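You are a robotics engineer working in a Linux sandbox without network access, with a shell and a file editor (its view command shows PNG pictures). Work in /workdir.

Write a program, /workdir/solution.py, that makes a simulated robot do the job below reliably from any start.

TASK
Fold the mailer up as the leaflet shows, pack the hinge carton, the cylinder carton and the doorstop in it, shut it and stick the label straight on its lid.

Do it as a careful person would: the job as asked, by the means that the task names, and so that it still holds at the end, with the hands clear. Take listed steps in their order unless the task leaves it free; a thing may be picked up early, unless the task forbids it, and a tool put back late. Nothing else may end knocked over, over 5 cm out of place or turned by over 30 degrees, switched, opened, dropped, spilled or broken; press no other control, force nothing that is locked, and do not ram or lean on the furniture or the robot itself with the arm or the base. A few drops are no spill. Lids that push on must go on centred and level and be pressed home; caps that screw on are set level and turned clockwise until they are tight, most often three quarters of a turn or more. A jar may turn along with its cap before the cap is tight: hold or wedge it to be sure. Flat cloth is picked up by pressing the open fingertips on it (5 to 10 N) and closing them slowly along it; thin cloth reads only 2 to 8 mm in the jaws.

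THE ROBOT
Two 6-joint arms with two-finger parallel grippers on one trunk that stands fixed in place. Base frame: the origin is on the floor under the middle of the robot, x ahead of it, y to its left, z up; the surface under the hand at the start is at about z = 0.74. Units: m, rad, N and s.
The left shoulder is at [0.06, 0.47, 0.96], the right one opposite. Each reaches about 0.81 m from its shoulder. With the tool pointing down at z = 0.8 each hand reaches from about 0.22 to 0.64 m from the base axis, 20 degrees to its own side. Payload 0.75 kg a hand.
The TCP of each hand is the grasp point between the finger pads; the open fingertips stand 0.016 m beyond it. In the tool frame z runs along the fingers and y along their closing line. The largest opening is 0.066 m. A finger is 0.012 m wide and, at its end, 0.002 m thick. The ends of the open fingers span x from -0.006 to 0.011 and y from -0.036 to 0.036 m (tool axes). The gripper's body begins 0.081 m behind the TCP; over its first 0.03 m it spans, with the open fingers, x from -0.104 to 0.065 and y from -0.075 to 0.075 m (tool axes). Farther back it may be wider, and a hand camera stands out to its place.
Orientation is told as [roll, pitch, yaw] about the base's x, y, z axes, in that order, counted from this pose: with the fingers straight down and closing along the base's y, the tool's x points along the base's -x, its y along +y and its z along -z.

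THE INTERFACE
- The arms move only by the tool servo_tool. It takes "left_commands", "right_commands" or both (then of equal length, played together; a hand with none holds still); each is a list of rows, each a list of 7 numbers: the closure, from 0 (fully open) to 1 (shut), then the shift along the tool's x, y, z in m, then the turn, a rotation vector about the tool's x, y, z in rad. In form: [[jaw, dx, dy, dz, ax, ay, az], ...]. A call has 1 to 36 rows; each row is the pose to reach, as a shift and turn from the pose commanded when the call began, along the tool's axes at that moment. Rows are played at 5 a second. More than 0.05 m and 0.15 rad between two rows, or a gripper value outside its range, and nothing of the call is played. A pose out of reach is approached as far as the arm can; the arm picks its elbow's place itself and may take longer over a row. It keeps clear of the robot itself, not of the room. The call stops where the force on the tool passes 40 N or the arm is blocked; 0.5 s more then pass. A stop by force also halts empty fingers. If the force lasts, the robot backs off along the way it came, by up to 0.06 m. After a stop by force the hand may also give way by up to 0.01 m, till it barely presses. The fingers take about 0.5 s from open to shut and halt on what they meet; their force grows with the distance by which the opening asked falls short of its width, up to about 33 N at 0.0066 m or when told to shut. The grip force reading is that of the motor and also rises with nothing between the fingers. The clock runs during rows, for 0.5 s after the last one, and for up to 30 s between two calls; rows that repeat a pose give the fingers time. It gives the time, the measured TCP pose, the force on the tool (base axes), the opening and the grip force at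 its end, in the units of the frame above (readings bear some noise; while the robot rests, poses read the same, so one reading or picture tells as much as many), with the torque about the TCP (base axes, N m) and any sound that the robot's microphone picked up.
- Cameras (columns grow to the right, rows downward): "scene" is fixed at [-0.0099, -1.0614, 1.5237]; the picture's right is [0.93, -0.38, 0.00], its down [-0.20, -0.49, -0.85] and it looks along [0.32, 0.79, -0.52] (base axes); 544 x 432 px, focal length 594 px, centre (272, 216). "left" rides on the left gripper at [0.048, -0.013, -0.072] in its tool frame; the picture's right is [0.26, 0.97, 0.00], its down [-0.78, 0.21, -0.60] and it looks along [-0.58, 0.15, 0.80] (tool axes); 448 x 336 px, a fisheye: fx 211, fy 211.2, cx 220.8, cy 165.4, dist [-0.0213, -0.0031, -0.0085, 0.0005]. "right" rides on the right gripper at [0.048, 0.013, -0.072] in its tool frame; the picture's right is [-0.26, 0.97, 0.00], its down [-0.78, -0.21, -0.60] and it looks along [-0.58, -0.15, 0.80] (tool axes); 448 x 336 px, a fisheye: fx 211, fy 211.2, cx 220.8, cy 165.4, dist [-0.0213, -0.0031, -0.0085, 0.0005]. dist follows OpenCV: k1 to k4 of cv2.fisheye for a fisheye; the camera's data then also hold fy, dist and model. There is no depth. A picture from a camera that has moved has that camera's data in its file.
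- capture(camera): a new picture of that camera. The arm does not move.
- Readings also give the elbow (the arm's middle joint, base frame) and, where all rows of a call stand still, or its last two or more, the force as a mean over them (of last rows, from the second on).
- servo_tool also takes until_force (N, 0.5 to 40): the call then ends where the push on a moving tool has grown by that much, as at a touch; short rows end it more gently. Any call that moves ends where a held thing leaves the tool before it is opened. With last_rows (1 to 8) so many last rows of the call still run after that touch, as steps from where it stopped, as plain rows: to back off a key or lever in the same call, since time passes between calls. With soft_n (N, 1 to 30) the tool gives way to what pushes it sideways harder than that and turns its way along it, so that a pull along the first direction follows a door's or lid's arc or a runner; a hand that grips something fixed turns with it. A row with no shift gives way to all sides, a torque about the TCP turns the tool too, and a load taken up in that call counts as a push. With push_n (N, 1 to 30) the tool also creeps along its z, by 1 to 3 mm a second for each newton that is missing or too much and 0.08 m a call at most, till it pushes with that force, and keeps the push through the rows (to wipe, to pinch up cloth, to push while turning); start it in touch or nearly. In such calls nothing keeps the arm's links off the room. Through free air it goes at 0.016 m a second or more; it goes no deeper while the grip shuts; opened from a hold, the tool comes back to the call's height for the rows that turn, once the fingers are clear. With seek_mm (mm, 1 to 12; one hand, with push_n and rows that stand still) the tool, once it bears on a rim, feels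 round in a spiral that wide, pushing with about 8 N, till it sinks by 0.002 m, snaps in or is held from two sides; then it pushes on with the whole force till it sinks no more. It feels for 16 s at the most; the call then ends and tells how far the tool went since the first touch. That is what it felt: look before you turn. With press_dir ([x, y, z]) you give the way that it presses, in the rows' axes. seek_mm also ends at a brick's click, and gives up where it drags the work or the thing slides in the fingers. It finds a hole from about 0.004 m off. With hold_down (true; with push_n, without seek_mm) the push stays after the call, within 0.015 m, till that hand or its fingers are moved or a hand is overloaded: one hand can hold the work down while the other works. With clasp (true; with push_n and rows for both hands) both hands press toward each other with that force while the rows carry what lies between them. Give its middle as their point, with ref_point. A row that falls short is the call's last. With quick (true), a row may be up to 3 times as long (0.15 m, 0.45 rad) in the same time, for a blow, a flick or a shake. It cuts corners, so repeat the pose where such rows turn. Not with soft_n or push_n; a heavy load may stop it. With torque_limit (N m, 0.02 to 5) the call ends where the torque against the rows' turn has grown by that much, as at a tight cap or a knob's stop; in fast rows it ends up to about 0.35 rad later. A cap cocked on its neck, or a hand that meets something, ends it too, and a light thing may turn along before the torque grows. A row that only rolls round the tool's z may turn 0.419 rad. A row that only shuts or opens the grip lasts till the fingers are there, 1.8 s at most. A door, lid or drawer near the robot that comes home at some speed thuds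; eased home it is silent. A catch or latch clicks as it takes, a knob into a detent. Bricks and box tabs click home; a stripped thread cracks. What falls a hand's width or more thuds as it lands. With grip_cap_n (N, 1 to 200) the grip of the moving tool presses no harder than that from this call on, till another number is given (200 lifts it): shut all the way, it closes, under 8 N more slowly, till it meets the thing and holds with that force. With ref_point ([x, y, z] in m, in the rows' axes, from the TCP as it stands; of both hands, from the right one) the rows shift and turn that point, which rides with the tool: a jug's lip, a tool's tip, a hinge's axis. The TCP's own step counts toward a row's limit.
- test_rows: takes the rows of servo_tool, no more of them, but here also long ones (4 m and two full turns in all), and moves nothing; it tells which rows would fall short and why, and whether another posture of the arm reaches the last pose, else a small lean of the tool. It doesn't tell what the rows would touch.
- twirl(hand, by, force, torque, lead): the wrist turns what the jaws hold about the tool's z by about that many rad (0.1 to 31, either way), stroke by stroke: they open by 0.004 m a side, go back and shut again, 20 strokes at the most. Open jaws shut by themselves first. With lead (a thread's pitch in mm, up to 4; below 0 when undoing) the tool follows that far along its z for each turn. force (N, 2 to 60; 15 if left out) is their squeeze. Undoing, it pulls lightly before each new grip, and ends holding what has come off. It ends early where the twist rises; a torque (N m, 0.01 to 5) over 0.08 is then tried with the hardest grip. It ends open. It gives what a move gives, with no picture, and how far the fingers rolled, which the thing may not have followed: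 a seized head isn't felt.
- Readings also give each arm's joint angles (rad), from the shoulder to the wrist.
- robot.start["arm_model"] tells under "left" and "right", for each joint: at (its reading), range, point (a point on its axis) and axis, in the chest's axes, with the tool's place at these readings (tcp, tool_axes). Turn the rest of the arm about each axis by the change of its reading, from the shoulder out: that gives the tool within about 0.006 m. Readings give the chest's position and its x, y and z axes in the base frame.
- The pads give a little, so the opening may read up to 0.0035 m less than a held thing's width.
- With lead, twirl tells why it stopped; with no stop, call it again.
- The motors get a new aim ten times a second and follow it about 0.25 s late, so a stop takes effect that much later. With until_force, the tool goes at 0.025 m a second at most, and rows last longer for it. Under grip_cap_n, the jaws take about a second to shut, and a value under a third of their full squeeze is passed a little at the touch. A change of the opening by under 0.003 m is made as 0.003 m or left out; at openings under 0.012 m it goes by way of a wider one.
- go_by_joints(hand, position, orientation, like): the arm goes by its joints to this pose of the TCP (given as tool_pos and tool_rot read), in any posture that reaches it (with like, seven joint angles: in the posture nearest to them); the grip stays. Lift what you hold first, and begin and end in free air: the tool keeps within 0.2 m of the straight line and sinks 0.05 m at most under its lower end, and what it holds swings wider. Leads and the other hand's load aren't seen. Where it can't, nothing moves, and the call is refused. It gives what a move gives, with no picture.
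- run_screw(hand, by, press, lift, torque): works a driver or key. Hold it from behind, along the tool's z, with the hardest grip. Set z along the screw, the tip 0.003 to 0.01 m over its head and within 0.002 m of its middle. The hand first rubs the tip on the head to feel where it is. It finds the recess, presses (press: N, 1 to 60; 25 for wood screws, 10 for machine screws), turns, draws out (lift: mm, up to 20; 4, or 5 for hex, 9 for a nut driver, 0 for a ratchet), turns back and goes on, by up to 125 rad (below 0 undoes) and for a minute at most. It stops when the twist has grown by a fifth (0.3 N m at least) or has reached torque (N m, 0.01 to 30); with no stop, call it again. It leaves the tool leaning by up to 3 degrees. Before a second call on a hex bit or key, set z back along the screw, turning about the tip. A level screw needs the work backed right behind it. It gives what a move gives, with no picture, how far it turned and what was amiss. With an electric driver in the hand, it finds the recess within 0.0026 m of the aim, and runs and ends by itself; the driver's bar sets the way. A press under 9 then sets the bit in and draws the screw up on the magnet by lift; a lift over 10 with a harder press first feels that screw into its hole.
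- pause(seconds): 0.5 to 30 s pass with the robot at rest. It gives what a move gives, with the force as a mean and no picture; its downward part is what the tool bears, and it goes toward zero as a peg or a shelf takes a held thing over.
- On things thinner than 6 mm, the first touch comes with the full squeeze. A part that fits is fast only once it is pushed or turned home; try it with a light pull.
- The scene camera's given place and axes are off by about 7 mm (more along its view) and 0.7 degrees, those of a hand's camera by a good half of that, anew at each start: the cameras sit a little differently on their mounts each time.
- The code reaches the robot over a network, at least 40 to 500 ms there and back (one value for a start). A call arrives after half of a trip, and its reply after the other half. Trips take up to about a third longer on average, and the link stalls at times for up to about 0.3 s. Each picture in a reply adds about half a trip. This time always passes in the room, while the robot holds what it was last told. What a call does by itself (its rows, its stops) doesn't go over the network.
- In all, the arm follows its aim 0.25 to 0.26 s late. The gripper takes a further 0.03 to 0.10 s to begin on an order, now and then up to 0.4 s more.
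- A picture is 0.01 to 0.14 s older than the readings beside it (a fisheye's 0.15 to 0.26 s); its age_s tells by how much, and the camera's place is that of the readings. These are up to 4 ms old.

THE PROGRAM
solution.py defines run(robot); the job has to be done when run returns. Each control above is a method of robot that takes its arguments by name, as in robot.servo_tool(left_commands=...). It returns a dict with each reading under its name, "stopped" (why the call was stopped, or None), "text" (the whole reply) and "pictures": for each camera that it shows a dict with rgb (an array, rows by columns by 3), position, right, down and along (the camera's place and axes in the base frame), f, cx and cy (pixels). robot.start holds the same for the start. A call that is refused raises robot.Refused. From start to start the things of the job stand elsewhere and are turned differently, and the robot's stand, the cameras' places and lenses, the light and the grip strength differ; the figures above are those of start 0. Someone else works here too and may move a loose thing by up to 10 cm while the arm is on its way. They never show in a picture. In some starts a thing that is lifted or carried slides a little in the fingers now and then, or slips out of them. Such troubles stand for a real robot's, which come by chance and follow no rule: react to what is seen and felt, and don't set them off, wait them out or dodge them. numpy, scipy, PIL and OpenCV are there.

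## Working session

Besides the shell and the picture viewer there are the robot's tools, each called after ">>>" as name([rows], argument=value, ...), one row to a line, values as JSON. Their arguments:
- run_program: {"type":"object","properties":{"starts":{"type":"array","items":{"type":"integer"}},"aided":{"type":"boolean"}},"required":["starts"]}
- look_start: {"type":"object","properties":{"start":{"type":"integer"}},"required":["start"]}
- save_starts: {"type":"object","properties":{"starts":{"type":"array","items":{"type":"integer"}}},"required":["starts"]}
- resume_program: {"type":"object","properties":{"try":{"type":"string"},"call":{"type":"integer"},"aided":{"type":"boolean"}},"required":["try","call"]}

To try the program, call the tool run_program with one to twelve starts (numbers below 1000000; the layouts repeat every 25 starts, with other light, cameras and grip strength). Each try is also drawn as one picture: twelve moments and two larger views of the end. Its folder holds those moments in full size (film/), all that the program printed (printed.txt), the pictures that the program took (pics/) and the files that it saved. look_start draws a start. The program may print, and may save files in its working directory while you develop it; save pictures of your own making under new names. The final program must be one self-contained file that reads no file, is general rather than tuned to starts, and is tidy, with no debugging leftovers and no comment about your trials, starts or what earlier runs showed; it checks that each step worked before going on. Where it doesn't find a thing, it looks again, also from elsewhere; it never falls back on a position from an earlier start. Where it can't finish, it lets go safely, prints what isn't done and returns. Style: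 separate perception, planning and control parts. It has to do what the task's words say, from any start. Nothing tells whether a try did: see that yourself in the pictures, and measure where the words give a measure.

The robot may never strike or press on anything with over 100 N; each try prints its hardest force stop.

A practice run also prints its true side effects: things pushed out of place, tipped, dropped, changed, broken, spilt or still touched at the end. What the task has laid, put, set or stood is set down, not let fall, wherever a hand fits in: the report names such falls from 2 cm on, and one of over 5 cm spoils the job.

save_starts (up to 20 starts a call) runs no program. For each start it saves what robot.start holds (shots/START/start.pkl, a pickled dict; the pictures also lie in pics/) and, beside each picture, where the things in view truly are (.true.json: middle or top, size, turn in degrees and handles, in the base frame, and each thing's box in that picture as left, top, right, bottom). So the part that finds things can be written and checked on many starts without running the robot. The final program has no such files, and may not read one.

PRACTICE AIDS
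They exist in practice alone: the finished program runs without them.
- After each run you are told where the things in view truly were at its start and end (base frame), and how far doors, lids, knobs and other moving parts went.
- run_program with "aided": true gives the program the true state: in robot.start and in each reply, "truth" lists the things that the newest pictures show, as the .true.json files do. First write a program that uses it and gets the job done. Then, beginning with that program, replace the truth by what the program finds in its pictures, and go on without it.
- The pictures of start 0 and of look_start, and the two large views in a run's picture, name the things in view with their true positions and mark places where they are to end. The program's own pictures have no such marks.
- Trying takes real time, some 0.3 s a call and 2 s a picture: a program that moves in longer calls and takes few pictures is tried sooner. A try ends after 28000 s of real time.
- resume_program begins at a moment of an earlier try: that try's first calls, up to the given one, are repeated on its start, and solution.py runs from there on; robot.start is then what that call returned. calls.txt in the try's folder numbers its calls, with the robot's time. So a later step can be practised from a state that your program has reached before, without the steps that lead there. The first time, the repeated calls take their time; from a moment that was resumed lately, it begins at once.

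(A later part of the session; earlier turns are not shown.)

```bash
cd /workdir; cat src/e_job.py
```

```text
# ======================================================================================
# The job
# ======================================================================================

Load = collections.namedtuple("Load", "thing grasp")


class Worker:
    """What the robot knows of the bench, and the moves of its hands over it."""

    def __init__(self, robot):
        self.rig = Rig(robot)
        self.things = [Thing("hinge carton", (85, 52, 18), "blue"), Thing("cylinder carton", (75, 42, 20), "yellow"),
                       Thing("doorstop", (38, 38, 20), "red", taper=0.7)]
        self.label = Thing("label", (80, 62, 0), "white", level=0.075)
        self.fixed, self.locked = [], set()
        self.load = dict.fromkeys(HANDS)        # what each hand carries, and by which grasp

    @property
    def estimator(self):
        return self.rig.estimator

    @property
    def mailer(self):
        return self.estimator.mailer

    def loose(self, but=None):
        """The things that lie on the table."""
        return [thing for thing in self.things if thing is not but and thing.place is not None and thing.level == 0]

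    def placed(self, hand, hold):
        """A hold laid out for the left hand in the mailer's frame, for either hand in the base frame."""
        return hold.sided(hand).moved(self.mailer.base)

    def obstacles(self, hand):
        other, load = self.rig.arms[OTHER[hand]], self.load[hand]
        return Obstacles([self.mailer.cloud(), arm_cloud(self.estimator, other.hand, other.q, other.opening),
                          *self.fixed, *map(thing_cloud, self.loose(load and load.thing))], bool(load))

    def travel(self, hand, goal):
        """Take a hand through free air to a hold in the base frame."""
        arm, end = self.rig.arms[hand], self.estimator.joints_for(hand, goal)
        if end is None:
            raise Setback(f"the {hand} arm cannot reach {np.round(goal.p, 3)}")
        obstacles, loaded = self.obstacles(hand), bool(self.load[hand])
        openings = arm.opening, arm.opening if loaded else goal.opening
        for margin in (0.022, 0.012, 0.005):
            route = find_route(self.estimator, hand, arm.q, end, openings, obstacles, margin)
            if route:
                return self.check(self.rig.follow(hand, route, 0.0 if loaded else goal.opening, carrying=loaded))
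        raise Setback(f"the {hand} hand finds no free way to {np.round(goal.p, 3)}")

    def goto(self, hand, hold):
        self.travel(hand, self.placed(hand, hold))

    def move(self, hand, holds, speed=0.14, newtons=0, **options):
        """Take a hand straight through holds in the base frame, bearing down with a force if one is given."""
        if newtons:
            holds, options["touching"] = [self.rig.pressing(hand, hold, newtons) for hold in holds], True
        self.check(self.rig.move({hand: holds}, speed, **options))

    def stroke(self, hand, holds, speed=0.14, newtons=0, **options):
        self.move(hand, [self.placed(hand, hold) for hold in holds], speed, newtons, **options)

    @staticmethod
    def check(stop):
        if stop:
            raise Dropped(stop) if SLIPPED in stop else Setback(stop)

    def easiest(self, hand, ways):
        """The first of some ways through holds that the arm takes with ease, else the least awkward one."""
        return max(ways, key=lambda way: min(slack(self.estimator, hand, [self.placed(hand, hold) for hold in way]), 0.5))

    def rise(self, hand, by=0.07):
        self.move(hand, [self.rig.aim(hand).shifted(EZ * by)])

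    def let_go(self):
        """After a setback: let go of the mailer, and back both hands out of the work."""
        for hand in HANDS:
            hold = self.rig.tip(hand)
            hold = hold.opened(0 if self.load[hand] else min(hold.opening + 0.016, MAX_OPENING))
            if not self.load[hand] and self.rig.arms[hand].jaw == SHUT:
                self.rig.grip(hand, closure(hold.opening), grip_cap_n=200)
            if self.obstacles(hand).clearance(hold) < 0.025:
                for way in ([hold.backed(0.05), hold.backed(0.06).shifted(EZ * 0.04)], [hold.shifted(EZ * 0.06)]):
                    if self.rig.joint_path(hand, way):
                        self.rig.move({hand: way}, 0.06)
                        break

    def lock(self, angles):
        """Take note that some creases can no longer move."""
        self.estimator.expect(angles, 1)
        self.locked |= set(angles)

    def observe(self, views):
        """Fit the mailer to views, searching for it if need be. Return whether it was found."""
        before = self.estimator.x, self.estimator.P
        for reach in (0, 0.02, 0.06):
            self.estimator.x, self.estimator.P = before[0].copy(), before[1].copy()
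            if reach:
                self.estimator.search(views, reach, reach * 5)
            if np.mean([self.estimator.observe(view) for view in views]) > (0.65 if reach else 0.5):
                return True
        self.estimator.x, self.estimator.P = before
        return False

    def see(self, hand, slide=0.004):
        """Align a hand with the mailer by its own camera. Tell if the mailer has moved since the hand set out."""
        before = self.mailer.base
        self.estimator.loosen(slide, slide * 5, dict.fromkeys(self.unlocked(), 2))
        view = self.rig.look(hand)
        found = self.observe([view]) or self.estimator.observe(view) > 0.33
        shift, spin = before.gap(self.mailer.base)
        if shift > 0.02 or spin > 8 * DEG or not found:
            raise Setback("the mailer has moved")

    def unlocked(self):
        """The creases that have been folded, or bear weight, and may still give."""
        return [name for name in HINGES if name not in self.locked
                and abs(self.mailer.degrees("back" if name == "lid" else name)) > 3]

    def stand_by(self, hand, holds=VIEWPOINTS):
        """Go to the first of some holds that the hand can get to."""
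        for hold in holds:
            goal = self.placed(hand, hold)
            if slack(self.estimator, hand, [goal]) > 0.1 and self.obstacles(hand).clearance(goal) > 0.02:
                with contextlib.suppress(Setback):
                    return self.travel(hand, goal)

    def view_from(self, hand, holds=VIEWPOINTS):
        self.stand_by(hand, holds)
        self.rig.wait()
        return self.rig.look(hand)

    def inspect(self, doubtful, viewpoints=VIEWPOINTS, least=None):
        """Look the mailer over with both hands. `doubtful` lists the angles that some creases may have.
        Where one seems folded less than `least` tells, take a second look from elsewhere."""
        doubtful = {name: angles for name, angles in doubtful.items() if name not in self.locked}
        before, views = (self.estimator.x, self.estimator.P), []
        for k in range(3):
            self.estimator.x, self.estimator.P = before[0].copy(), before[1].copy()
            views += [self.view_from(hand, (viewpoints + VIEWPOINTS)[k:]) for hand in HANDS]
            if self.estimator.refit(views, doubtful, self.unlocked(), 0.012 + 0.025 * k) < 0.6 - 0.07 * k:
                views = []
            elif k or all(self.mailer.degrees(name) > angle for name, angle in (least or {}).items()):
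                return views
        raise Setback("the mailer is not to be made out")


class Job(Worker):
    """The steps of the work. Each is checked by eye, and tried again if it has not worked."""

    TRIES, SLIPS = 4, 12        # goes at each step; slips from the hand that do not count as one
    SLOTS = {"hinge carton": 38, "cylinder carton": -43, "doorstop": -6}

    def __init__(self, robot):
        super().__init__(robot)
        self.done, self.tries, self.slips = set(), collections.Counter(), 0
        self.sites = self.table = None

    def steps(self):
        """Each step's name, and a function that has one go at it and tells whether it has worked."""
        steps = {"find everything": self.survey}
        for wall in ("back", "front"):
            steps[f"fold the {wall} wall"] = functools.partial(self.fold_wall, wall)
        for hand in HANDS:
            for wall in ("front", "back"):
                steps[f"fold the {hand} {wall} ear"] = functools.partial(self.fold_ear, hand, wall)
        steps["roll the left side"], steps["roll the right side"] = self.roll_left_side, self.roll_right_side
        for thing in self.things:
            steps[f"pack the {thing.name}"] = functools.partial(self.pack, thing)
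        for hand in HANDS:
            steps[f"fold the {hand} wing"] = functools.partial(self.fold_wing, hand)
        return {**steps, "fold the tuck flap": self.fold_tuck, "shut the lid": self.shut_lid,
                "stick the label on": self.stick_label}

    def undone(self):
        return [name for name in self.steps() if name not in self.done]

    def work(self):
        """Have a go at the first step that is not done, till all are, or one has been tried too often."""
        while self.undone() and self.tries[self.undone()[0]] < self.TRIES:
            self.attempt(self.undone()[0])

    def attempt(self, name):
        try:
            if self.steps()[name](self.tries[name]):
                self.done.add(name)
        except Setback as setback:
            with contextlib.suppress(Setback):
                self.recover(setback)
                if self.sites:
                    self.inspect({})
            if isinstance(setback, Dropped) and self.slips < self.SLIPS:
                self.slips += 1
                return
        self.tries[name] += 1

    def recover(self, setback):
        """Get the hands out of the work, and keep in mind what has gone wrong."""
        print(f"Setback: {setback}.")
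        if isinstance(setback, Dropped):
            hand = "right" if self.load["right"] else "left"
            if hand == "left" and self.load[hand]:
                self.load[hand].thing.place[:2] = self.rig.tip(hand).p[:2]
            self.load[hand] = None
        if CRAMPED in str(setback) and self.sites:
            self.sites.shun_stand(0.01)
        self.let_go()
        if self.load["left"]:
            self.put_back()

    def withdraw(self):
        """Leave the bench with nothing in the hands, and both of them clear of the work."""
        with contextlib.suppress(Setback):
            if self.load["left"]:
                self.put_back()
            if self.load["right"]:
                self.return_label()
        for hand in HANDS:
            with contextlib.suppress(Setback):
                self.travel(hand, LOOKOUTS[0].sided(hand).moved(on_table(0, 0, 0)))

    @contextlib.contextmanager
    def changing(self, outcome, doubtful=None, viewpoints=VIEWPOINTS):
        """Round a piece of handling that should bring creases to the angles in `outcome`: afterwards,
        also after a setback, the hands come away and look at what has become of the mailer."""
        before = {name: self.mailer.degrees(name) for name in outcome}
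        try:
            yield
        except Setback as setback:
            self.recover(setback)
        self.estimator.expect(outcome, 6)
        spans = {name: sorted((before[name], outcome[name])) for name in outcome}
        self.inspect({**{name: np.arange(low - 10, high + 15, 5) for name, (low, high) in spans.items()},
                      **(doubtful or {})}, viewpoints)

    # ---- finding things ----

    def survey(self, attempt):
        """Find the blank, calibrate the arms on it, then find everything else."""
        self.rig.reset_calibration()
        rig, estimator = self.rig, self.estimator
        views = [rig.view(name, data) for name, data in rig.robot.start["pictures"].items() if not attempt]
        for hold in LOOKOUTS:
            hold = hold.shifted(EY * 0.06 * (0, 1, -1, 0)[attempt]).moved(on_table(0, 0, 0))
            self.check(rig.move({hand: [hold.sided(hand)] for hand in HANDS}, rest=2))
            views += [rig.look(hand) for hand in HANDS]
        place, _ = match_blank(views, np.arange(-60, 61, 5) * DEG, within((0.32, 0), 0.32))
        estimator.expect_place(place, 0.03, 0.1)
        frame = on_table(np.clip(place[0], 0.33, 0.37), np.clip(place[1], -0.05, 0.05), place[2] * 0.3)
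        close, shares = [], []
        for k, hold in enumerate(CALIBRATION):
            self.check(rig.move({hand: [hold.sided(hand).moved(frame)] for hand in HANDS}, rest=2))
            for hand in HANDS:
                close.append(rig.look(hand))
                shares.append((estimator.observe_flat if k < 2 else estimator.observe)(close[-1]))
        if sorted(shares)[attempt] < 0.55:
            return False
        for hand in HANDS:
            estimator.fit_fingers([view for view in close if view.name == hand])
        estimator.fix_calibration()
        views += close
        for view in views:
            estimator.place(view)
        self.table = TableTop(views)
        for thing in self.things:
            thing.find(views, lambda x, y: self.table.holds(x, y) & (x < 0.7) & (y > -0.1))
        self.label.find(views, lambda x, y: (x > 0.2) & (x < 0.75) & (y > -0.65) & (y < -0.08))
        if any(thing.place is None for thing in self.things + [self.label]):
            return False
        self.label.place[2] = wrap(self.label.place[2], np.pi)
        self.fixed = [leaflet_cloud(find_leaflet(views)[0]), feeder_cloud(self.label.place)]
        self.sites = Sites(estimator, STEPS, self.fixed)
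        return True

    def relocate(self, thing, views):
        """Find a thing on the table: where it was, near there, or anywhere. Tell whether it has stayed put."""
        before, thing.level = thing.place, 0.0
        if thing.fit(views, before) > 0.6 or thing.find(views, within(before, 0.14)) > 0.55:
            return np.linalg.norm(thing.place[:2] - before[:2]) < 0.015 and abs(wrap(thing.place[2] - before[2], np.pi)) < 0.2
        for hold in LOOKOUTS + SEARCHES:
            self.travel("left", hold.moved(on_table(0, 0, 0)))
            self.rig.wait()
            views = views + [self.rig.look("left")]
            if thing.find(views, self.table.holds) > 0.55:
                return False
        raise Setback(f"the {thing.name} is nowhere to be seen")

    # ---- moving things ----

    def pick(self, thing):
        """Take a thing off the table with the left hand. Return the grasp's pitch if it suits the box, else None."""
        for _ in range(5):
            obstacles = Obstacles([*self.fixed, *map(thing_cloud, self.loose(thing)), self.mailer.cloud()])
            choice = choose_grasp(self.estimator, thing, obstacles)
            if choice is None:
                raise Setback(f"the {thing.name} is out of reach")
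            grasp, before = choice[0], thing.pose
            self.travel("left", grasp.moved(before).shifted(EZ * 0.07))
            self.rig.wait()
            if not self.relocate(thing, [self.rig.look("left")]):
                continue
            there = min((grasp.moved(thing.pose @ Pose(R=turn(EZ * half))) for half in (0, np.pi)),
< truncated lines 307-484 >
...elf.mailer.degrees(ear) > 80 - 2 * attempt

    def pinch_front(self, hand):
        """Take the front wall from above and stand it up."""
        way = front_take(-61.5 - 63 * np.cos(self.mailer.angle["front"]))
        self.goto(hand, way[0])
        self.see(hand)
        self.stroke(hand, way[1:2])
        self.stroke(hand, way[2:], 0.06)
        if not 0.0006 < self.rig.grip(hand, SHUT, grip_cap_n=20) < 0.006:
            raise Setback("the front wall is not between the fingers")
        self.estimator.expect({"front": 88}, 2)

    def curl(self, hand):
        """By how many degrees the end of a side is bent inward."""
        return self.mailer.degrees(f"{hand} top") + self.mailer.degrees(f"{hand} inner")

    def get_under(self, hand):
        """Take a hand to a side that stands off the table. Return the way on, which stands the side up."""
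        side = SIDE_FOLD
        if self.curl(hand) > 25:
            way = side.stand_curled(self.mailer.degrees(f"{hand} outer"), self.curl(hand))
        else:
            way = side.low_scoop + side.stand
        self.goto(hand, way[0])
        return way[1:]

    def roll(self, hand, stand):
        """Stand a side up, roll it over the ears and work its tabs into their slots, where they click."""
        side, curl = SIDE_FOLD, self.curl(hand)
        outer, top, inner = (f"{hand} {part}" for part in ("outer", "top", "inner"))
        self.rig.heard = ""
        self.stroke(hand, stand, 0.06)
        self.estimator.expect({outer: 45, top: 25}, 8)
        self.stroke(hand, side.roll_from(curl), 0.045, touching=True, grip_cap_n=200)
        self.estimator.expect({outer: 52, top: 35, inner: 70}, 8)
        self.stroke(hand, side.squeeze, 0.03, touching=True, rest=3)
        for hold in side.rock:
            if "click" not in self.rig.heard:
                self.stroke(hand, [hold], spin=0.15, touching=True, rest=2)
        if "click" in self.rig.heard:
            self.lock({"front": 90, "back": 90, **rolled_side(hand)})
        self.stroke(hand, side.squeeze[1:] + side.leave)

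    def crease_left_side(self):
        """The right hand lifts the front wall, for the left one to get under the side and bend it up."""
        side, front = SIDE_FOLD, self.mailer.degrees("front")
        self.stand_by("left")
        with self.changing({"left outer": 37}, {"front": range(40, 76, 5)}):
            self.pinch_front("right")
            self.goto("left", side.first_scoop[0])
            self.see("left")
            self.stroke("right", [front_hold(z=84)])
            self.stroke("left", side.first_scoop[1:], 0.06)
            self.stroke("right", [front_hold()], 0.05, 3)
            self.stroke("left", side.crease, 0.08)
            self.stroke("left", side.back_off, 0.1)
            self.stroke("right", front_leave(-80), 0.1, grip_cap_n=200)
            self.estimator.expect({"front": max(front, 64), "left outer": 37}, 8)

    def clamp_walls(self, clamp):
        """The right hand lies across its two ears, which keeps both walls upright. Tell whether they stay so."""
        self.goto("right", clamp[0])
        self.pinch_front("left")
        self.stroke("left", [front_hold()], 0.03, 2)
        self.stroke("right", clamp[1:2])
        self.stroke("right", clamp[2:], 0.03, 7, rest=2)
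        self.stroke("left", front_leave(-64), 0.1, grip_cap_n=200)
        self.estimator.expect({"front": 87, "back": 88}, 6)
        roll = CLAMP_ROLL
        for _ in range(4):
            view = self.view_from("left", VIEWPOINTS[1:])
            self.estimator.refit([view], {"front": range(60, 96, 5), "back": range(45, 96, 5)}, self.unlocked(), 0.004)
            front, back = self.mailer.degrees("front"), self.mailer.degrees("back")
            if min(front, back) > 85 or min(front, back) < 70:
                break
            roll += np.clip(front - back, -7, 7)
            self.stroke("right", [spread_clamp(roll)], 0.03, 7, spin=0.15, rest=2)
        return min(front, back) > 82

    def roll_left_side(self, attempt):
        self.prepare("left side")
        if self.curl("left") < 25:
            least = dict.fromkeys(EARS, 78 - 2 * attempt)
            self.inspect({"left outer": range(0, 56, 5), **dict.fromkeys(EARS, range(45, 106, 5))}, least=least)
            sunk = {f"fold the {ear}" for ear in EARS if self.mailer.degrees(ear) < least[ear]}
            self.done -= sunk
            if not sunk and self.mailer.degrees("left outer") < 22:
                self.crease_left_side()
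            if sunk or self.mailer.degrees("left outer") < 22:
                return False
        clamp, sprung = SIDE_FOLD.clamping(self.mailer.degrees("back") - 4), {"front": 66, "back": 55}
        with self.changing({}, {"front": range(50, 96, 5), "back": range(40, 96, 5), **side_spans("left")}):
            if self.clamp_walls(clamp):
                self.roll("left", self.get_under("left"))
            self.stroke("right", [clamp[-1].shifted(EZ * 0.03), clamp[-1].shifted(EZ * 0.07 + EY * 0.05)])
            self.estimator.expect({wall: angle for wall, angle in sprung.items() if wall not in self.locked}, 8)
        return "left outer" in self.locked

    def roll_right_side(self, attempt):
        work, side = self.prepare("right side"), SIDE_FOLD
        self.stand_by("right")
        with self.changing({}, side_spans("right")):
            self.pinch_wall(work.pinch)
            self.see("right")
            if self.mailer.degrees("right outer") < 22:
                self.goto("right", side.high_scoop[0])
                self.stroke("left", work.tilt, spin=0.3, touching=True)
                self.stroke("right", side.high_scoop[1:], 0.08)
                self.stroke("left", work.tilt[-2::-1], spin=0.25, touching=True)
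                stand = side.stand
            else:
                stand = self.get_under("right")
            self.stroke("left", [work.pinch], 0.03, 3)
            self.roll("right", stand)
            self.release_wall()
        return "right outer" in self.locked

    # ---- packing ----

    def pack(self, thing, attempt):
        course = self.sites.course("box", self.mailer.place)
        self.prepare("box")
        self.travel("right", LOOKOUTS[0].sided("right").moved(on_table(0, 0, 0)))
        if thing.round:
            self.goto("left", in_box(-6, 90))
            self.see("left")
            self.stroke("left", [in_box(-6, 30)])
            self.stroke("left", [in_box(-6, 8)], 0.06)
            self.stroke("left", [in_box(-6, 8, 52)], 0.04, rest=2)
            self.stroke("left", [in_box(-6, 10, 42), in_box(-6, 100, 42)])
        pitch = self.pick(thing)
        if pitch is None:
            self.park(course)
            pitch = self.pick(thing)
        self.estimator.loosen(0.004, 0.02)
        slot = in_box(self.SLOTS[thing.name], 4 + CARD / MM, 0, pitch or 8)
        self.move("left", [self.rig.aim("left").shifted(EZ * 0.05)], carrying=True)
        self.put(self.placed("left", slot), 0.095)
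        thing.level, thing.place = CARD, np.r_[self.placed("left", slot).p[:2], self.mailer.place[2]]
        view = self.view_from("left", [in_box(0, 130, 66).shifted(-EX * 0.01)])
        return thing.fit([view], thing.place) > 0.4

    # ---- shutting the lid ----

    def pinch_lid(self, hand):
        """Hold the upright lid by its top. Return a function that lets go of it."""
        way = self.easiest(hand, TOP_PINCHES)
        self.goto(hand, way[0])
        self.see(hand)
        self.stroke(hand, way[1:])
        self.rig.settle(hand, self.placed(hand, way[-1]))
        if not 0.0006 < self.rig.grip(hand, SHUT, grip_cap_n=200) < 0.006:
            raise Setback("the lid is not between the fingers")
        self.estimator.expect({"lid": 0, "tuck": 0}, 2)
        return functools.partial(self.stroke, hand, [hold.opened(0.04) for hold in way[::-1]], 0.2)

    def fold_wing(self, hand, attempt):
        wing = f"{hand} wing"
        self.prepare("box")
        self.stand_by(hand)
        release = self.pinch_lid(OTHER[hand])
        self.see(hand)
        there, back = wing_sweep(174 + 3 * attempt)
        self.goto(hand, there[0])
        with self.changing({wing: 85}):
            self.stroke(hand, there[1:], 0.07)
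            self.stroke(hand, back, 0.12)
            self.estimator.expect({wing: 85}, 6)
            release()
        return self.mailer.degrees(wing) > 80 - 2 * attempt

    def fold_tuck(self, attempt):
        release = self.pinch_lid("left")
        self.goto("right", TUCK_TAKE[0])
        self.see("right")
        with self.changing({"lid": 27, "tuck": 42}, viewpoints=[TUCK_VIEW]):
            self.stroke("right", TUCK_TAKE[1:], 0.06)
            self.rig.settle("right", self.placed("right", TUCK_TAKE[-1]))
            if not 0.0006 < self.rig.grip("right", SHUT) < 0.006:
                raise Setback("the tuck flap is not between the fingers")
            release()
            self.goto("left", at((-10, 200, 190), leaning(-70, 35, -90), 0))
            self.stroke("right", TUCK_FOLD, 0.06, spin=0.45, touching=True, rest=1)
            self.stroke("right", TUCK_LEAVE[:1], rest=1)
            self.stroke("right", TUCK_LEAVE[1:], 0.08)
        return self.mailer.degrees("tuck") > 28

    def shut_lid(self, attempt):
        behind, backstop = self.easiest("left", BACKSTOPS)
        self.goto("left", behind)
        self.stroke("left", [backstop], 0.04, touching=True, rest=1)
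        self.see("right", 0.003)
        fold, shut = lid_cradle(self.mailer.degrees("lid"), 45)
        self.goto("right", fold[0])
        with self.changing({"lid": 91, "tuck": 89}):
            self.stroke("right", fold[1:] + shut[:2], 0.04, touching=True)
            self.stroke("right", shut[2:], 0.03, 6, rest=2)
            self.stroke("right", [shut[2].backed(0.06)], 0.06)
            self.estimator.expect(SHUT_LID, 2)
            self.stroke("left", [behind, behind.backed(0.06)], 0.06)
        if self.mailer.degrees("lid") > 84:
            self.lock(SHUT_LID)
        return "lid" in self.locked

    # ---- the label ----

    def take_label(self, grip):
        """Pinch the label's free end and peel it off the feeder."""
        label = self.label
        under, pinch, peel = grip.take(label.level / MM)
        self.travel("right", under[0].moved(on_table(*label.place)))
        self.rig.wait()
        if label.fit([self.rig.look("right")], label.place) < 0.5:
            self.travel("right", LOOKOUTS[0].sided("right").moved(on_table(0, 0, 0)))
            self.rig.wait()
            if label.find([self.rig.look("right")], within(label.place, 0.14)) < 0.5:
                raise Setback("the label is not on the feeder")
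            label.place[2] = wrap(label.place[2], np.pi)
            self.travel("right", under[0].moved(on_table(*label.place)))
        feeder = on_table(*label.place)
        self.move("right", [hold.moved(feeder) for hold in under[:2]], 0.08)
        self.move("right", [under[2].moved(feeder)], 0.04, rest=1)
        self.move("right", [hold.moved(feeder) for hold in pinch], 0.03, rest=3)
        self.load["right"] = Load(label, grip)
        self.move("right", [hold.moved(feeder) for hold in peel], 0.04)

    def return_label(self):
        """Lay the label back on the feeder."""
        grip, feeder = self.load["right"].grasp, on_table(*self.label.place)
        over, down = grip.lay(self.label.level / MM)
        self.travel("right", over.shifted(EZ * 0.03).moved(feeder))
        self.load["right"] = None
        self.move("right", [hold.moved(feeder) for hold in [over] + down + grip.leave(self.label.level / MM)], 0.03)

    def label_slip(self, grip):
        """How the label sits in the pinch, as the change of the hand's pose that makes up for it."""
        base = self.mailer.base
        showings = [holds for holds in grip.showings()
                    if min(slack(self.estimator, hand, [hold.moved(base)]) for hand, hold in zip(HANDS[::-1], holds)) > 0.1]
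        for shown, viewpoint in showings[:3]:
            self.travel("right", shown.moved(base))
            view = self.view_from("left", [viewpoint])
            place, share = self.label.match([view], self.rig.tip("right") @ grip.in_hand(), np.zeros(3))
            self.stand_by("left", VIEWPOINTS[1:])
            if share > 0.6:
                return grip.in_hand() @ in_plane(*place).inverse() @ grip.in_hand().inverse()
        self.load["right"] = None
        raise Setback("the label is not in the hand")

    def lay_label(self):
        """Lay the label on the lid, far end first; the left hand keeps the mailer in place as the right one leaves."""
        grip = self.load["right"].grasp
        over, down = grip.lay(LID_LEVEL)
        slip = self.label_slip(grip)
        self.travel("right", over.shifted(EZ * 0.03).moved(self.mailer.base @ LABEL_SPOT))
        self.see("right")
        spot = self.mailer.base @ LABEL_SPOT

        def fitted(holds):
            return [Hold(spot @ hold @ slip, hold.opening) for hold in holds]

        self.move("right", fitted([over]), 0.06)
        self.rig.settle("right", fitted([over])[0])
        self.move("right", fitted(down), 0.03, touching=True, rest=1)
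        self.load["right"] = None
        above, near, bearing = self.easiest("left", LID_HOLDS)
        self.goto("left", above)
        self.stroke("left", [near])
        self.stroke("left", [bearing], 0.03, 10)
        self.move("right", fitted(grip.leave(LID_LEVEL)), 0.03)
        self.rise("left", 0.05)

    def find_label_on_lid(self):
        """The label's place in the mailer's frame, or None if it is not on the lid."""
        views = self.inspect({})
        place, share = self.label.match(views, self.mailer.base.shifted(EZ * LID_LEVEL * MM), np.r_[LABEL_SPOT.p[:2], 0])
        return place if share > 0.5 else None

    def stick_label(self, attempt):
        if not self.load["right"] and self.find_label_on_lid() is None:
            self.stand_by("left", VIEWPOINTS[2:])
            self.take_label(label_grips(self.estimator, self.label, self.mailer.base)[attempt])
        if self.load["right"]:
            self.lay_label()
        place = self.find_label_on_lid()
        if place is None:
            return False
        self.stand_by("left", VIEWPOINTS[1:])
        spot = self.mailer.base @ in_plane(*place)
        self.travel("right", DABS[0].shifted(EZ * 0.03).moved(spot))
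        for dab in DABS:
            dab = dab.moved(spot)
            self.move("right", [dab.shifted(EZ * 0.012)], 0.1)
            self.move("right", [dab], 0.04, 5)
            self.move("right", [dab.shifted(EZ * 0.012)], 0.06)
        place = self.find_label_on_lid()
        return place is not None and abs(place[2]) < 8 * DEG


def run(robot):
    job = Job(robot)
    job.work()
    job.withdraw()
    undone = job.undone()
    print(f"Not done: {', '.join(undone)}." if undone else "The mailer is folded, packed, shut and labelled.")
```

```bash
cd /workdir; sed -n 300,490p src/e_job.py
```

```text
                raise Setback(f"the {thing.name} is out of reach")
            grasp, before = choice[0], thing.pose
            self.travel("left", grasp.moved(before).shifted(EZ * 0.07))
            self.rig.wait()
            if not self.relocate(thing, [self.rig.look("left")]):
                continue
            there = min((grasp.moved(thing.pose @ Pose(R=turn(EZ * half))) for half in (0, np.pi)),
                        key=lambda hold: hold.gap(self.rig.tip("left"))[1])
            self.move("left", [there.shifted(EZ * 0.028)])
            self.rig.settle("left", there.shifted(EZ * 0.028))
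            self.move("left", [there], 0.06, rest=1)
            if abs(self.rig.grip("left", SHUT, grip_cap_n=10) - thing.size[1] + 0.002) < 0.005:
                self.load["left"] = Load(thing, choice[0])
                self.move("left", [there.opened(0).shifted(EZ * 0.035)], 0.08, carrying=True)
                return choice[1]
            self.move("left", [there, there.shifted(EZ * 0.07)], grip_cap_n=200)
        raise Setback(f"the {thing.name} is not to be gripped")

    def put(self, hold, above):
        """Carry the thing in hand to a hold, coming down from a height, and set it down there."""
        hold = hold.opened(0)
        self.travel("left", hold.shifted(EZ * above))
        self.move("left", [hold.shifted(EZ * 0.022)], 0.1, carrying=True)
        self.rig.settle("left", hold.shifted(EZ * 0.022))
        self.move("left", [hold], 0.04, touching=True, rest=1)
        hold = hold.opened(min(self.load["left"].thing.size[1] + 0.007, MAX_OPENING))
        self.load["left"] = None
        self.move("left", [hold.shifted(EZ * 0.002)], 0.5, rest=2, grip_cap_n=200)
        self.move("left", [hold.shifted(EZ * 0.03), hold.shifted(EZ * max(above, 0.06))], 0.1)

    def put_back(self):
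        """Set the thing in hand down where it was taken from."""
        thing, grasp = self.load["left"]
        self.put(grasp.moved(thing.pose), 0.035)

    def park(self, course):
        """Set the thing in hand down where it is out of the way, and easy to pick up for packing."""
        thing, grasp = self.load["left"]
        others = cKDTree(np.vstack([*self.fixed, *map(thing_cloud, self.loose(thing))]))

        def room(points):
            return np.minimum(room_for(course, self.mailer.place, points), others.query(points)[0])

        place = parking_place(self.estimator, thing, grasp, room, self.table)
        self.put(grasp.moved(on_table(*place)), 0.035)
        thing.place = place

    def clear_way(self, course):
        for _ in range(2 * len(self.things)):
            rooms = {thing: room_for(course, self.mailer.place, thing_cloud(thing)).min() for thing in self.loose()}
            if not rooms or min(rooms.values()) > 0.013:
                return
            self.pick(min(rooms, key=rooms.get))
            self.park(course)

    def prepare(self, step):
        """Make room for a step, and bring the mailer to where it can be done. Return the way to do it."""
        half_rolled = 10 < self.mailer.degrees("left outer") and "left outer" not in self.locked
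        for moves in range(8):
            course = self.sites.course(step, self.mailer.place, 0.7 * moves + 4 * half_rolled)
            site, work = course[0]
            self.clear_way(course)
            if (site == self.mailer.place).all():
                return work
            (self.tow if self.mailer.degrees("left inner") > 60 else self.drag)(site)
        raise Setback("the mailer does not come to a place where the hands reach it")

    def drag(self, site):
        """Both hands bear on the card and slide it over the table."""
        site = site + np.r_[unit((site - self.mailer.place)[:2]) * 4 * MM, 0]       # the arms give by that much
        for share in (1, 0.6, 0.3):
            places = between(self.mailer.place, self.mailer.place + (site - self.mailer.place) * share)
            pads = {hand: choose_pad(self.estimator, hand, self.mailer, places, self.fixed) for hand in HANDS}
            if None not in pads.values():
                break
        else:
            raise Setback("the hands find no place to bear on the card")
        for hand in HANDS:
            self.goto(hand, pads[hand].shifted(EZ * 0.05))
        self.estimator.loosen(0.004, 0.02)
        self.observe([self.rig.look(hand) for hand in HANDS])
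        places = between(self.mailer.place, places[-1])
        paths = {hand: [pads[hand].sided(hand).moved(on_table(*place)) for place in places] for hand in HANDS}
        self.check(self.rig.move({hand: [path[0].shifted(EZ * 0.01)] for hand, path in paths.items()}))
        paths = {hand: [self.rig.pressing(hand, hold, 10) for hold in path] for hand, path in paths.items()}
        self.check(self.rig.move({hand: path[:1] for hand, path in paths.items()}, 0.03, touching=True))
        self.check(self.rig.move({hand: path[1:] for hand, path in paths.items()}, 0.05, touching=True, spin=0.25))
        self.check(self.rig.move({hand: [self.rig.tip(hand).shifted(EZ * 0.07)] for hand in HANDS}, 0.1, rest=2))
        self.estimator.expect_place(places[-1], 0.01, 0.05)
        views = [self.rig.look(hand) for hand in HANDS]
        self.estimator.search(views, 0.015, 0.08)
        if not self.observe(views):
            self.inspect({})

    def pinch_wall(self, pinch):
        """The left hand takes the finished double wall."""
        self.goto("left", pinch.opened(0.04).backed(0.075))
        self.see("left")
        self.stroke("left", [pinch.opened(0.04).backed(0.04), pinch.opened(0.03)], 0.1)
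        if not 0.004 < self.rig.grip("left", SHUT, grip_cap_n=200) < 0.016:
            raise Setback("the double wall is not between the fingers")

    def release_wall(self):
        hold = self.rig.tip("left").opened(0.03)
        self.rig.grip("left", closure(hold.opening))
        self.move("left", [hold.backed(0.075)])

    def tow(self, site):
        """The left hand takes the double wall and slides the mailer over the table."""
        places = between(self.mailer.place, site)
        pinch = max(WALL_PINCHES, key=lambda hold: slack(self.estimator, "left", [hold], table_frames(places)).min())
        self.stand_by("right", VIEWPOINTS[2:] + VIEWPOINTS)
        self.pinch_wall(pinch)
        self.travel("right", LOOKOUTS[0].sided("right").moved(on_table(0, 0, 0)))
        self.move("left", [pinch.moved(on_table(*place)) for place in places[1:]], 0.06, spin=0.3, rest=1)
        self.estimator.expect_place(site, 0.005, 0.05)
        self.release_wall()
        self.inspect({})

    # ---- folding the tray ----

    def hold_down(self, hand, hold, newtons):
        self.goto(hand, hold.shifted(EZ * 0.07))
        self.see(hand)
        self.stroke(hand, [hold.shifted(EZ * 0.01)])
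        self.stroke(hand, [hold], 0.03, 10)
        self.rig.felt(hand, TABLE_Z + CARD)
        self.stroke(hand, [hold], 0.03, newtons)

    def prise(self, work, ear):
        """Bend an ear up, till it stays far enough off the table for a finger to get under it."""
        hand = work.hand
        for newtons in (3, 4, 6):
            if self.mailer.degrees(ear) + self.mailer.degrees(work.wall) / 2 > 6.5:
                return
            self.stroke(hand, work.approach)
            self.stroke(hand, work.touch[:1], 0.02, 5)
            self.rig.felt(hand, TABLE_Z)
            self.stroke(hand, work.touch[1:], 0.02, newtons)
            self.stroke(hand, [work.rock[0].opened(MAX_OPENING)], 0.05, 11)
            self.rig.grip(hand, closure(work.rock[0].opening), grip_cap_n=3)
            self.stroke(hand, work.rock[1:], newtons=11, spin=0.5)
            self.stroke(hand, work.clear, grip_cap_n=200, rest=2)
            self.estimator.expect({ear: 5}, 8)
            self.see(hand, 0.003)
        if self.mailer.degrees(ear) < 3:
            raise Setback(f"the {ear} does not come off the table")

    def fold_wall(self, wall, attempt):
        work = self.prepare(wall)
        hand, ear = work.hand, f"{work.hand} {wall} ear"
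        self.stand_by(hand)
        self.hold_down(OTHER[hand], work.holder, 13)
        self.goto(hand, work.approach[0])
        self.see(hand)
        with self.changing({wall: 62, ear: -5}, {ear: range(-30, 41, 5), **({"lid": range(-20, 11, 5)} if wall == "back" else {})}):
            self.prise(work, ear)
            scoop = work.scoop_under(self.mailer.degrees(ear))
            self.goto(hand, scoop[0])
            self.stroke(hand, scoop[1:2])
            self.rig.settle(hand, self.placed(hand, scoop[1]))
            self.stroke(hand, scoop[2:], 0.03, touching=True)
            self.stroke(hand, work.lift, 0.04, rest=2)
            self.stroke(hand, work.fold, 0.05, spin=0.4, touching=True)
            self.stroke(hand, work.ease, 0.05, spin=0.4)
            self.stroke(hand, work.leave, 0.08)
            self.estimator.expect({wall: 62}, 6)
            self.rise(OTHER[hand])
        return self.mailer.degrees(wall) > 45

    def fold_ear(self, hand, wall, attempt):
        ear = f"{hand} {wall} ear"
        work = self.prepare(ear)
        self.stand_by(hand)
        self.hold_down(OTHER[hand], work.holder, 12)
        self.see(hand, 0.003)
        angle = self.mailer.degrees(wall) - (4 if wall == "front" else 8)
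        there, back = work.stroke(angle, 168 + 3 * attempt)
        self.goto(hand, there[0])
        with self.changing({ear: 83}):
            self.stroke(hand, there[1:], 0.07)
            self.stroke(hand, back, 0.12)
            self.estimator.expect({ear: 83}, 6)
            self.rise(OTHER[hand])
        return self.mailer.degrees(ear) > 80 - 2 * attempt

    def pinch_front(self, hand):
        """Take the front wall from above and stand it up."""
        way = front_take(-61.5 - 63 * np.cos(self.mailer.angle["front"]))
        self.goto(hand, way[0])
        self.see(hand)
```

>>> resume_program(try="075_start116", call=226, aided=true)

```text
start 116: the program ran to its end; ended at 720 s after 153 calls; force stops 0; side effects: none; picture: runs/079_start116/film.png
truly, at the start (base frame, m): mailer middle [0.311, 0.035, 0.741], turned -114.0 degrees; hinge carton middle [0.322, 0.289, 0.749], turned 54.0 degrees; mailer inside top [0.315, 0.034, 0.743], turned -114.0 degrees; cylinder carton middle [0.418, 0.362, 0.75], turned -95.0 degrees; doorstop middle [0.573, 0.141, 0.75], turned -104.0 degrees; label middle [0.56, -0.272, 0.815], turned -87.0 degrees; mailer right back ear middle [0.342, -0.119, 0.741], turned to 0.0 degrees (shut 90.0, open 0.0); mailer right outer wall middle [0.256, -0.088, 0.741], turned to 0.0 degrees (shut 90.0, open 0.0); mailer back wall middle [0.396, -0.003, 0.741], turned to -0.0 degrees (shut 90.0, open 0.0); mailer right wall top middle [0.241, -0.12, 0.741], turned to 0.0 degrees (shut 90.0, open 0.0); mailer left inner wall middle [0.395, 0.221, 0.741], turned to 0.0 degrees (shut 90.0, open 0.0); mailer right lid wing middle [0.433, -0.146, 0.741], turned to 0.0 degrees (shut 90.0, open 0.0);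 mailer left wall top middle [0.381, 0.19, 0.741], turned to 0.0 degrees (shut 90.0, open 0.0); mailer right inner wall middle [0.227, -0.151, 0.741], turned to 0.0 degrees (shut 90.0, open 0.0); mailer left outer wall middle [0.367, 0.158, 0.741], turned to 0.0 degrees (shut 90.0, open 0.0); mailer lid middle [0.479, -0.041, 0.741], turned to -0.0 degrees (shut 90.0, open 0.0)
truly, at the end (base frame, m): mailer middle [0.413, 0.032, 0.741], turned -84.0 degrees; hinge carton middle [0.326, 0.458, 0.749], turned 1.0 degrees; mailer inside top [0.417, 0.033, 0.743], turned -84.0 degrees; cylinder carton middle [0.463, 0.459, 0.75], turned -180.0 degrees; doorstop middle [0.604, 0.31, 0.75], turned -15.0 degrees; label middle [0.56, -0.272, 0.815], turned -87.0 degrees; mailer left wall top middle [0.398, 0.176, 0.793], turned to 37.2 degrees (shut 90.0, open 0.0); mailer left inner wall middle [0.401, 0.148, 0.809], turned to 68.0 degrees (shut 90.0, open 0.0); mailer left lid wing middle [0.527, 0.16, 0.847], turned to 0.9 degrees (shut 90.0, open 0.0); mailer left outer wall middle [0.4, 0.156, 0.766], turned to 49.5 degrees (shut 90.0, open 0.0); mailer left front ear middle [0.355, 0.131, 0.78], turned to 82.5 degrees (shut 90.0, open 0.0); mailer left back ear middle [0.456, 0.141, 0.782], turned to 82.2 degrees (shut 90.0, open 0.0); mailer right inner wall middle [0.433, -0.171, 0.743], turned to 0.0 degrees (shut 90.0, open 0.0); label feeder middle [0.603, -0.27, 0.777], turned -87.0 degrees; mailer right wall top middle [0.43, -0.137, 0.742], turned to -0.0 degrees (shut 90.0, open 0.0); mailer right front ear middle [0.374, -0.083, 0.779], turned to 66.2 degrees (shut 90.0, open 0.0)
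truly, parts that move: mailer right back ear turns from 90 (shut) to 0 (open) degrees: 0 at the start, -2.3 to 164.8 on the way, 64.4 at the end; mailer right outer wall turns from 90 (shut) to 0 (open) degrees: 0 at the start, 0 to 2.2 on the way, 0.7 at the end; mailer back wall turns from 90 (shut) to 0 (open) degrees: -0 at the start, -0 to 84.8 on the way, 58.1 at the end; mailer right wall top turns from 90 (shut) to 0 (open) degrees: 0 at the start, -0.1 to 1.2 on the way, -0 at the end; mailer left inner wall turns from 90 (shut) to 0 (open) degrees: 0 at the start, 0 to 118.6 on the way, 68 at the end; mailer right lid wing turns from 90 (shut) to 0 (open) degrees: 0 at the start, 0 to 0.5 on the way, 0.4 at the end; mailer left wall top turns from 90 (shut) to 0 (open) degrees: 0 at the start, -0.2 to 71.2 on the way, 37.2 at the end; mailer right inner wall turns from 90 (shut) to 0 (open) degrees: 0 at the start, 0 to 0.6 on the way, 0 at the end
FAILED at roll the left side 7x2 7x3
```

```bash
cd /workdir; cut -c1-230 runs/079_start116/log.txt; cat runs/079_start116/calls.txt | tail -5; cat dev/obs.py | head -40
```

```text
== 7 roll the left side call 226 t=434 real 0
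  [230] drag:380<prepare:364 lr 0.75 0.75 [369. 112.  -3.] d[ 2. -2.  0.] f=50 b=44 LfE=87/82 LbE=84 RfE=89/86 RbE=85
    232 drag:385<prepare:364 lr at[ 33. 200.  11.] off[3. 0. 5.] o65.6 Fz13
    233 drag:386<prepare:364 lr at[29. 83. 11.] off[7. 3. 7.] o66.0 Fz9
  [236] drag:391<prepare:364 lr 0.65 0.68 [369.  20.  -1.] d[ 2. -2. -0.] f=50 b=45 lid=-3 LfE=87/82 LbE=84 RfE=89/85 RbE=85
  [242] roll_left_side:568<attempt:189 lr 0.82 0.83 [368.  20.  -1.] d[ 1. -2. -0.] f=50 b=47 lid=-3 LfE=85/82 LbE=84 RfE=90/85 RbE=84
  [245] pinch_front:490<crease_left_side:533 r 0.83 [369.  21.  -1.] d[ 2. -1. -0.] f=50 b=47 lid=-3? LfE=85/82 LbE=84 RfE=90/85 RbE=84
    248 pinch_front:493<crease_left_side:533 r at[-60. -50.  41.] off[6. 2. 5.] o3.2 Fz5
  [250] crease_left_side:535<roll_left_side:572 l 0.72 [374.  20.  -1.] d[ 0. -1. -1.] f=86/82 b=47 lid=-2? LfE=86/82 LbE=85/82 RfE=89/85 RbE=84
    252 idle right moved [ 2. -2.  2.] Fz-3
    253 crease_left_side:538<roll_left_side:572 r at[-60. -51.  41.] off[1. 1. 8.] o2.0 Fz13
    253 idle left moved [-0. -2.  2.] Fz-7
    256 idle left moved [-1.  1.  1.] Fz-4
    257 idle right moved [0. 0. 2.] Fz-4
    260 idle left moved [ 1. -1.  3.] Fz-5
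  [262] crease_left_side:532<roll_left_side:572 lr 0.82 0.83 [376.  17.  -1.] d[ 1. -1. -0.] f=65 b=48 lid=-3? LfE=85/82 LbE=84 Lo=37 RfE=88/85 RbE=84
    263 idle left moved [ 0. -1.  2.] Fz-3
    264 idle right moved [-0. -1. -1.] Fz2
  [265] pinch_front:490<clamp_walls:547 l 0.83 [376.  16.  -1.] d[ 1. -2. -0.] f=66 b=48 lid=-3 LfE=85 LbE=84? Lo=37 RfE=88/85 RbE=84
    268 pinch_front:493<clamp_walls:547 l at[-62.  51.  38.] off[ 4. -1.  2.] o2.4 Fz6
    269 clamp_walls:548<roll_left_side:577 l at[-61.  51.  38.] off[-0. -1.  3.] o2.4 Fz7
    271 clamp_walls:550<roll_left_side:577 r at[  4. -74.  60.] off[ 4.  5. 12.] o17.3 Fz11
  [275] clamp_walls:556<roll_left_side:577 l 0.82 [379.  17.  -1.] d[ 1. -2. -1.] f=86 b=80 lid=-3 LfE=83? LbE=86? Lo=33? RfE=88 RbE=84/88
    276 clamp_walls:561<roll_left_side:577 r at[ -1. -73.  61.] off[-1.  5. 13.] o18.5 Fz15
  [279] clamp_walls:556<roll_left_side:577 l 0.82 [381.  18.  -1.] d[ 1. -1. -1.] f=84 b=83 lid=-3 LfE=83? LbE=87? Lo=33? RfE=90 RbE=84/90
    280 clamp_walls:561<roll_left_side:577 r at[ -1. -73.  60.] off[-1.  6. 13.] o18.5 Fz15
    280 idle left moved [ 2. -1.  1.] Fz1
  [283] clamp_walls:556<roll_left_side:577 l 0.83 [381.  18.  -0.] d[ 0. -1. -0.] f=83 b=84 lid=-3/-0 LfE=83? LbE=87? Lo=33? RfE=91 RbE=84/90
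    284 clamp_walls:561<roll_left_side:577 r at[ -2. -73.  60.] off[-2.  6. 12.] o18.5 Fz15
  [287] clamp_walls:556<roll_left_side:577 l 0.83 [382.  18.  -0.] d[ 1. -2. -0.] f=83 b=83 lid=-3 LfE=83? LbE=87? Lo=33? RfE=92 RbE=85/90
    288 clamp_walls:561<roll_left_side:577 r at[ -2. -72.  61.] off[-2.  6. 13.] o18.5 Fz14
    291 roll:518<roll_left_side:578 l at[-4. 84. 24.] off[ 3. -2.  4.] o35.9 Fz8
    291 idle right moved [ 1. -0.  0.] Fz12
    292 roll:520<roll_left_side:578 l at[-6. 96. 16.] off[ 1. -4. -1.] o8.7 Fz-6
    293 roll:523<roll_left_side:578 l at[-7. 96. 20.] off[ 0. -4.  2.] o8.8 Fz4
    294 roll:523<roll_left_side:578 l at[-4. 97. 22.] off[ 3. -3.  5.] o11.1 Fz7
    295 roll:523<roll_left_side:578 l at[-8. 96. 17.] off[-1. -3. -0.] o9.4 Fz-7
    296 roll:523<roll_left_side:578 l at[-4. 99. 23.] off[ 3. -1.  6.] o11.1 Fz7
    297 roll:523<roll_left_side:578 l at[-6. 98. 20.] off[ 1. -2. -1.] o8.3 Fz-6
    298 roll:523<roll_left_side:578 l at[-7. 99. 16.] off[-0. -1. -1.] o10.0 Fz-8
    299 roll:523<roll_left_side:578 l at[ -5. 102.  17.] off[2. 2. 2.] o9.0 Fz4
    300 roll:523<roll_left_side:578 l at[ -2. 102.  23.] off[5. 2. 6.] o13.8 Fz9
    301 roll:523<roll_left_side:578 l at[-6. 99. 14.] off[ 1. -1. -1.] o8.3 Fz-5
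    303 idle left moved [-1.  1.  1.] Fz-5
    304 idle right moved [-1. -1.  0.] Fz-6
  [309] roll_left_side:576<attempt:189 lr 0.74 0.76 [383.  19.   2.] d[ 1. -2.  0.] f=66 b=60 lid=-2 LfE=86/82 LbE=83 Lo=49 Ltop=31/38! Li=78/69! RfE=88/83 RbE=86
== 7 roll the left side AGAIN call 309 t=592 real 174
  [312] pinch_front:490<clamp_walls:547 l 0.64 [383.  19.   2.] d[ 1. -2. -0.] f=66 b=60 lid=-2 LfE=85 LbE=83? Lo=50 Ltop=32/38 Li=79/69! RfE=88/83 RbE=86
    315 pinch_front:493<clamp_walls:547 l at[-61.  50.  38.] off[ 5. -2.  2.] o2.2 Fz3
    316 clamp_walls:548<roll_left_side:577 l at[-61.  50.  38.] off[ 0. -2.  4.] o2.2 Fz4
    318 clamp_walls:550<roll_left_side:577 r at[  3. -75.  61.] off[ 3.  4. 13.] o18.0 Fz10
  [322] clamp_walls:556<roll_left_side:577 l 0.78 [386.  21.   2.] d[ 1. -2. -1.] f=89 b=80 lid=-2 LfE=81? LbE=83? Lo=51? Ltop=34/37 Li=71/68 RfE=87 RbE=86
    323 clamp_walls:561<roll_left_side:577 r at[ -1. -73.  61.] off[-1.  6. 13.] o18.5 Fz15
  [326] clamp_walls:556<roll_left_side:577 l 0.80 [390.  22.   2.] d[ 2. -2. -1.] f=85 b=83 LfE=76? LbE=83? Lo=51? Ltop=38 Li=67 RfE=88 RbE=86/89
    327 clamp_walls:561<roll_left_side:577 r at[ -1. -73.  61.] off[-1.  6. 13.] o18.5 Fz13
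  [330] clamp_walls:556<roll_left_side:577 l 0.77 [393.  23.   2.] d[ 1. -2. -1.] f=85/83 b=84 LfE=74? LbE=83? Lo=51? Ltop=40 Li=65/68 RfE=88 RbE=86/90
    331 clamp_walls:561<roll_left_side:577 r at[ -0. -73.  60.] off[-0.  6. 12.] o18.5 Fz14
  [334] clamp_walls:556<roll_left_side:577 l 0.78 [399.  23.   2.] d[ 2. -2. -0.] f=85/82 b=84 LfE=74? LbE=83? Lo=51? Ltop=41/37 Li=63/68 RfE=88 RbE=86/90
    335 clamp_walls:561<roll_left_side:577 r at[ -1. -72.  60.] off[-1.  7. 12.] o18.5 Fz14
Setback: the left arm cannot reach [0.4 0.1 0.8].
    341 idle left moved [ 1. -1.  4.] Fz-5
  [343] roll_left_side:576<attempt:189 lr 0.66 0.74 [407.  23.   2.] d[ 1. -2.  0.] f=66 b=59 LfE=80/82 LbE=84 Lo=50 Ltop=37 Li=73/68 RfE=87/66! RbE=76/71
== 7 roll the left side AGAIN call 343 t=653 real 231
    344 idle left moved [ 1. -1.  2.] Fz-4
    345 idle right moved [ 1. -0. -2.] Fz3
  [346] pinch_front:490<clamp_walls:547 l 0.77 [407.  22.   2.] d[ 1. -3.  0.] f=65 b=59 LfE=80/82 LbE=83? Lo=50 Ltop=37 Li=72/68 RfE=87/66! RbE=76/71
    349 pinch_front:493<clamp_walls:547 l at[-64.  50.  37.] off[ 1. -2.  1.] o2.0 Fz2
    350 clamp_walls:548<roll_left_side:577 l at[-62.  51.  36.] off[-1. -1.  2.] o2.0 Fz3
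    352 clamp_walls:550<roll_left_side:577 r at[  4. -76.  59.] off[ 4.  3. 12.] o17.7 Fz11
    353 idle right moved [-0.  1.  1.] Fz10
  [356] clamp_walls:556<roll_left_side:577 l 0.81 [409.  25.   2.] d[ 2. -1. -1.] f=87 b=84 lid=-2 LfE=77? LbE=83? Lo=51? Ltop=38 Li=68 RfE=87/68! RbE=76/73
    357 clamp_walls:561<roll_left_side:577 r at[  3. -75.  60.] off[ 4.  4. 13.] o18.4 Fz13
  [360] clamp_walls:556<roll_left_side:577 l 0.80 [411.  26.   3.] d[ 1. -2. -0.] f=85 b=84 LfE=74? LbE=83? Lo=50? Ltop=39 Li=66 RfE=86/70! RbE=76
    361 clamp_walls:561<roll_left_side:577 r at[  3. -74.  61.] off[ 3.  4. 14.] o18.5 Fz14
  [364] clamp_walls:556<roll_left_side:577 l 0.77 [412.  28.   3.] d[ 1. -2. -1.] f=84 b=84 LfE=71? LbE=83? Lo=50? Ltop=41/37 Li=64/68 RfE=87/70! RbE=76
    365 clamp_walls:561<roll_left_side:577 r at[  3. -74.  60.] off[ 3.  5. 13.] o18.4 Fz14
  [368] clamp_walls:556<roll_left_side:577 l 0.80 [413.  29.   4.] d[ 1. -2. -1.] f=84 b=84 LfE=73? LbE=83? Lo=50? Ltop=42/37 Li=62/68 RfE=85/71! RbE=76
    369 clamp_walls:561<roll_left_side:577 r at[  1. -74.  60.] off[ 2.  5. 13.] o18.4 Fz15
Setback: the left arm cannot reach [0.4 0.1 0.8].
    372 idle right moved [-1. -0.  1.] Fz-6
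    375 idle left moved [ 1. -1.  3.] Fz-5
  [377] roll_left_side:576<attempt:189 lr 0.61 0.69 [414.  30.   5.] d[ 1. -2. -1.] f=65 b=59 lid=-2 LfE=77/82 LbE=84 Lo=50 Ltop=37 Li=73/68 RfE=84/66! RbE=73/64!
    378 idle right moved [1. 1. 2.] Fz-3
== end FAILED at roll the left side call 379 t=720 real 286
375 712.2 s servo_tool
376 713.3 s pause
377 713.4 s capture
378 717.8 s servo_tool
379 720.4 s servo_tool
"""dev: show recorded observations.  obs.py run n n n ..."""
import sys; sys.path.insert(0,'/workdir/dev')
from job import *
def load(run,n): return pickle.load(open(glob.glob(f'/workdir/runs/{run}*/obs_{int(n):04d}.pkl')[0],'rb'))
if __name__=='__main__':
    ims=[]
    for n in sys.argv[2:]:
        views,prior,est,who,ok=load(sys.argv[1],n)
        for v in views:
            if not ok:
                est.x,est.P=prior[0].copy(),prior[1].copy()
            sh=est.observe(v)
            im=draw(v,est.mailer,1.4); cv2.putText(im,f'{n} {v.name} {sh:.2f}',(5,20),0,.6,(0,255,255),2); ims.append(im)
    cv2.imwrite('/tmp/o.png',grid(ims,2 if len(ims)<5 else 3))
```

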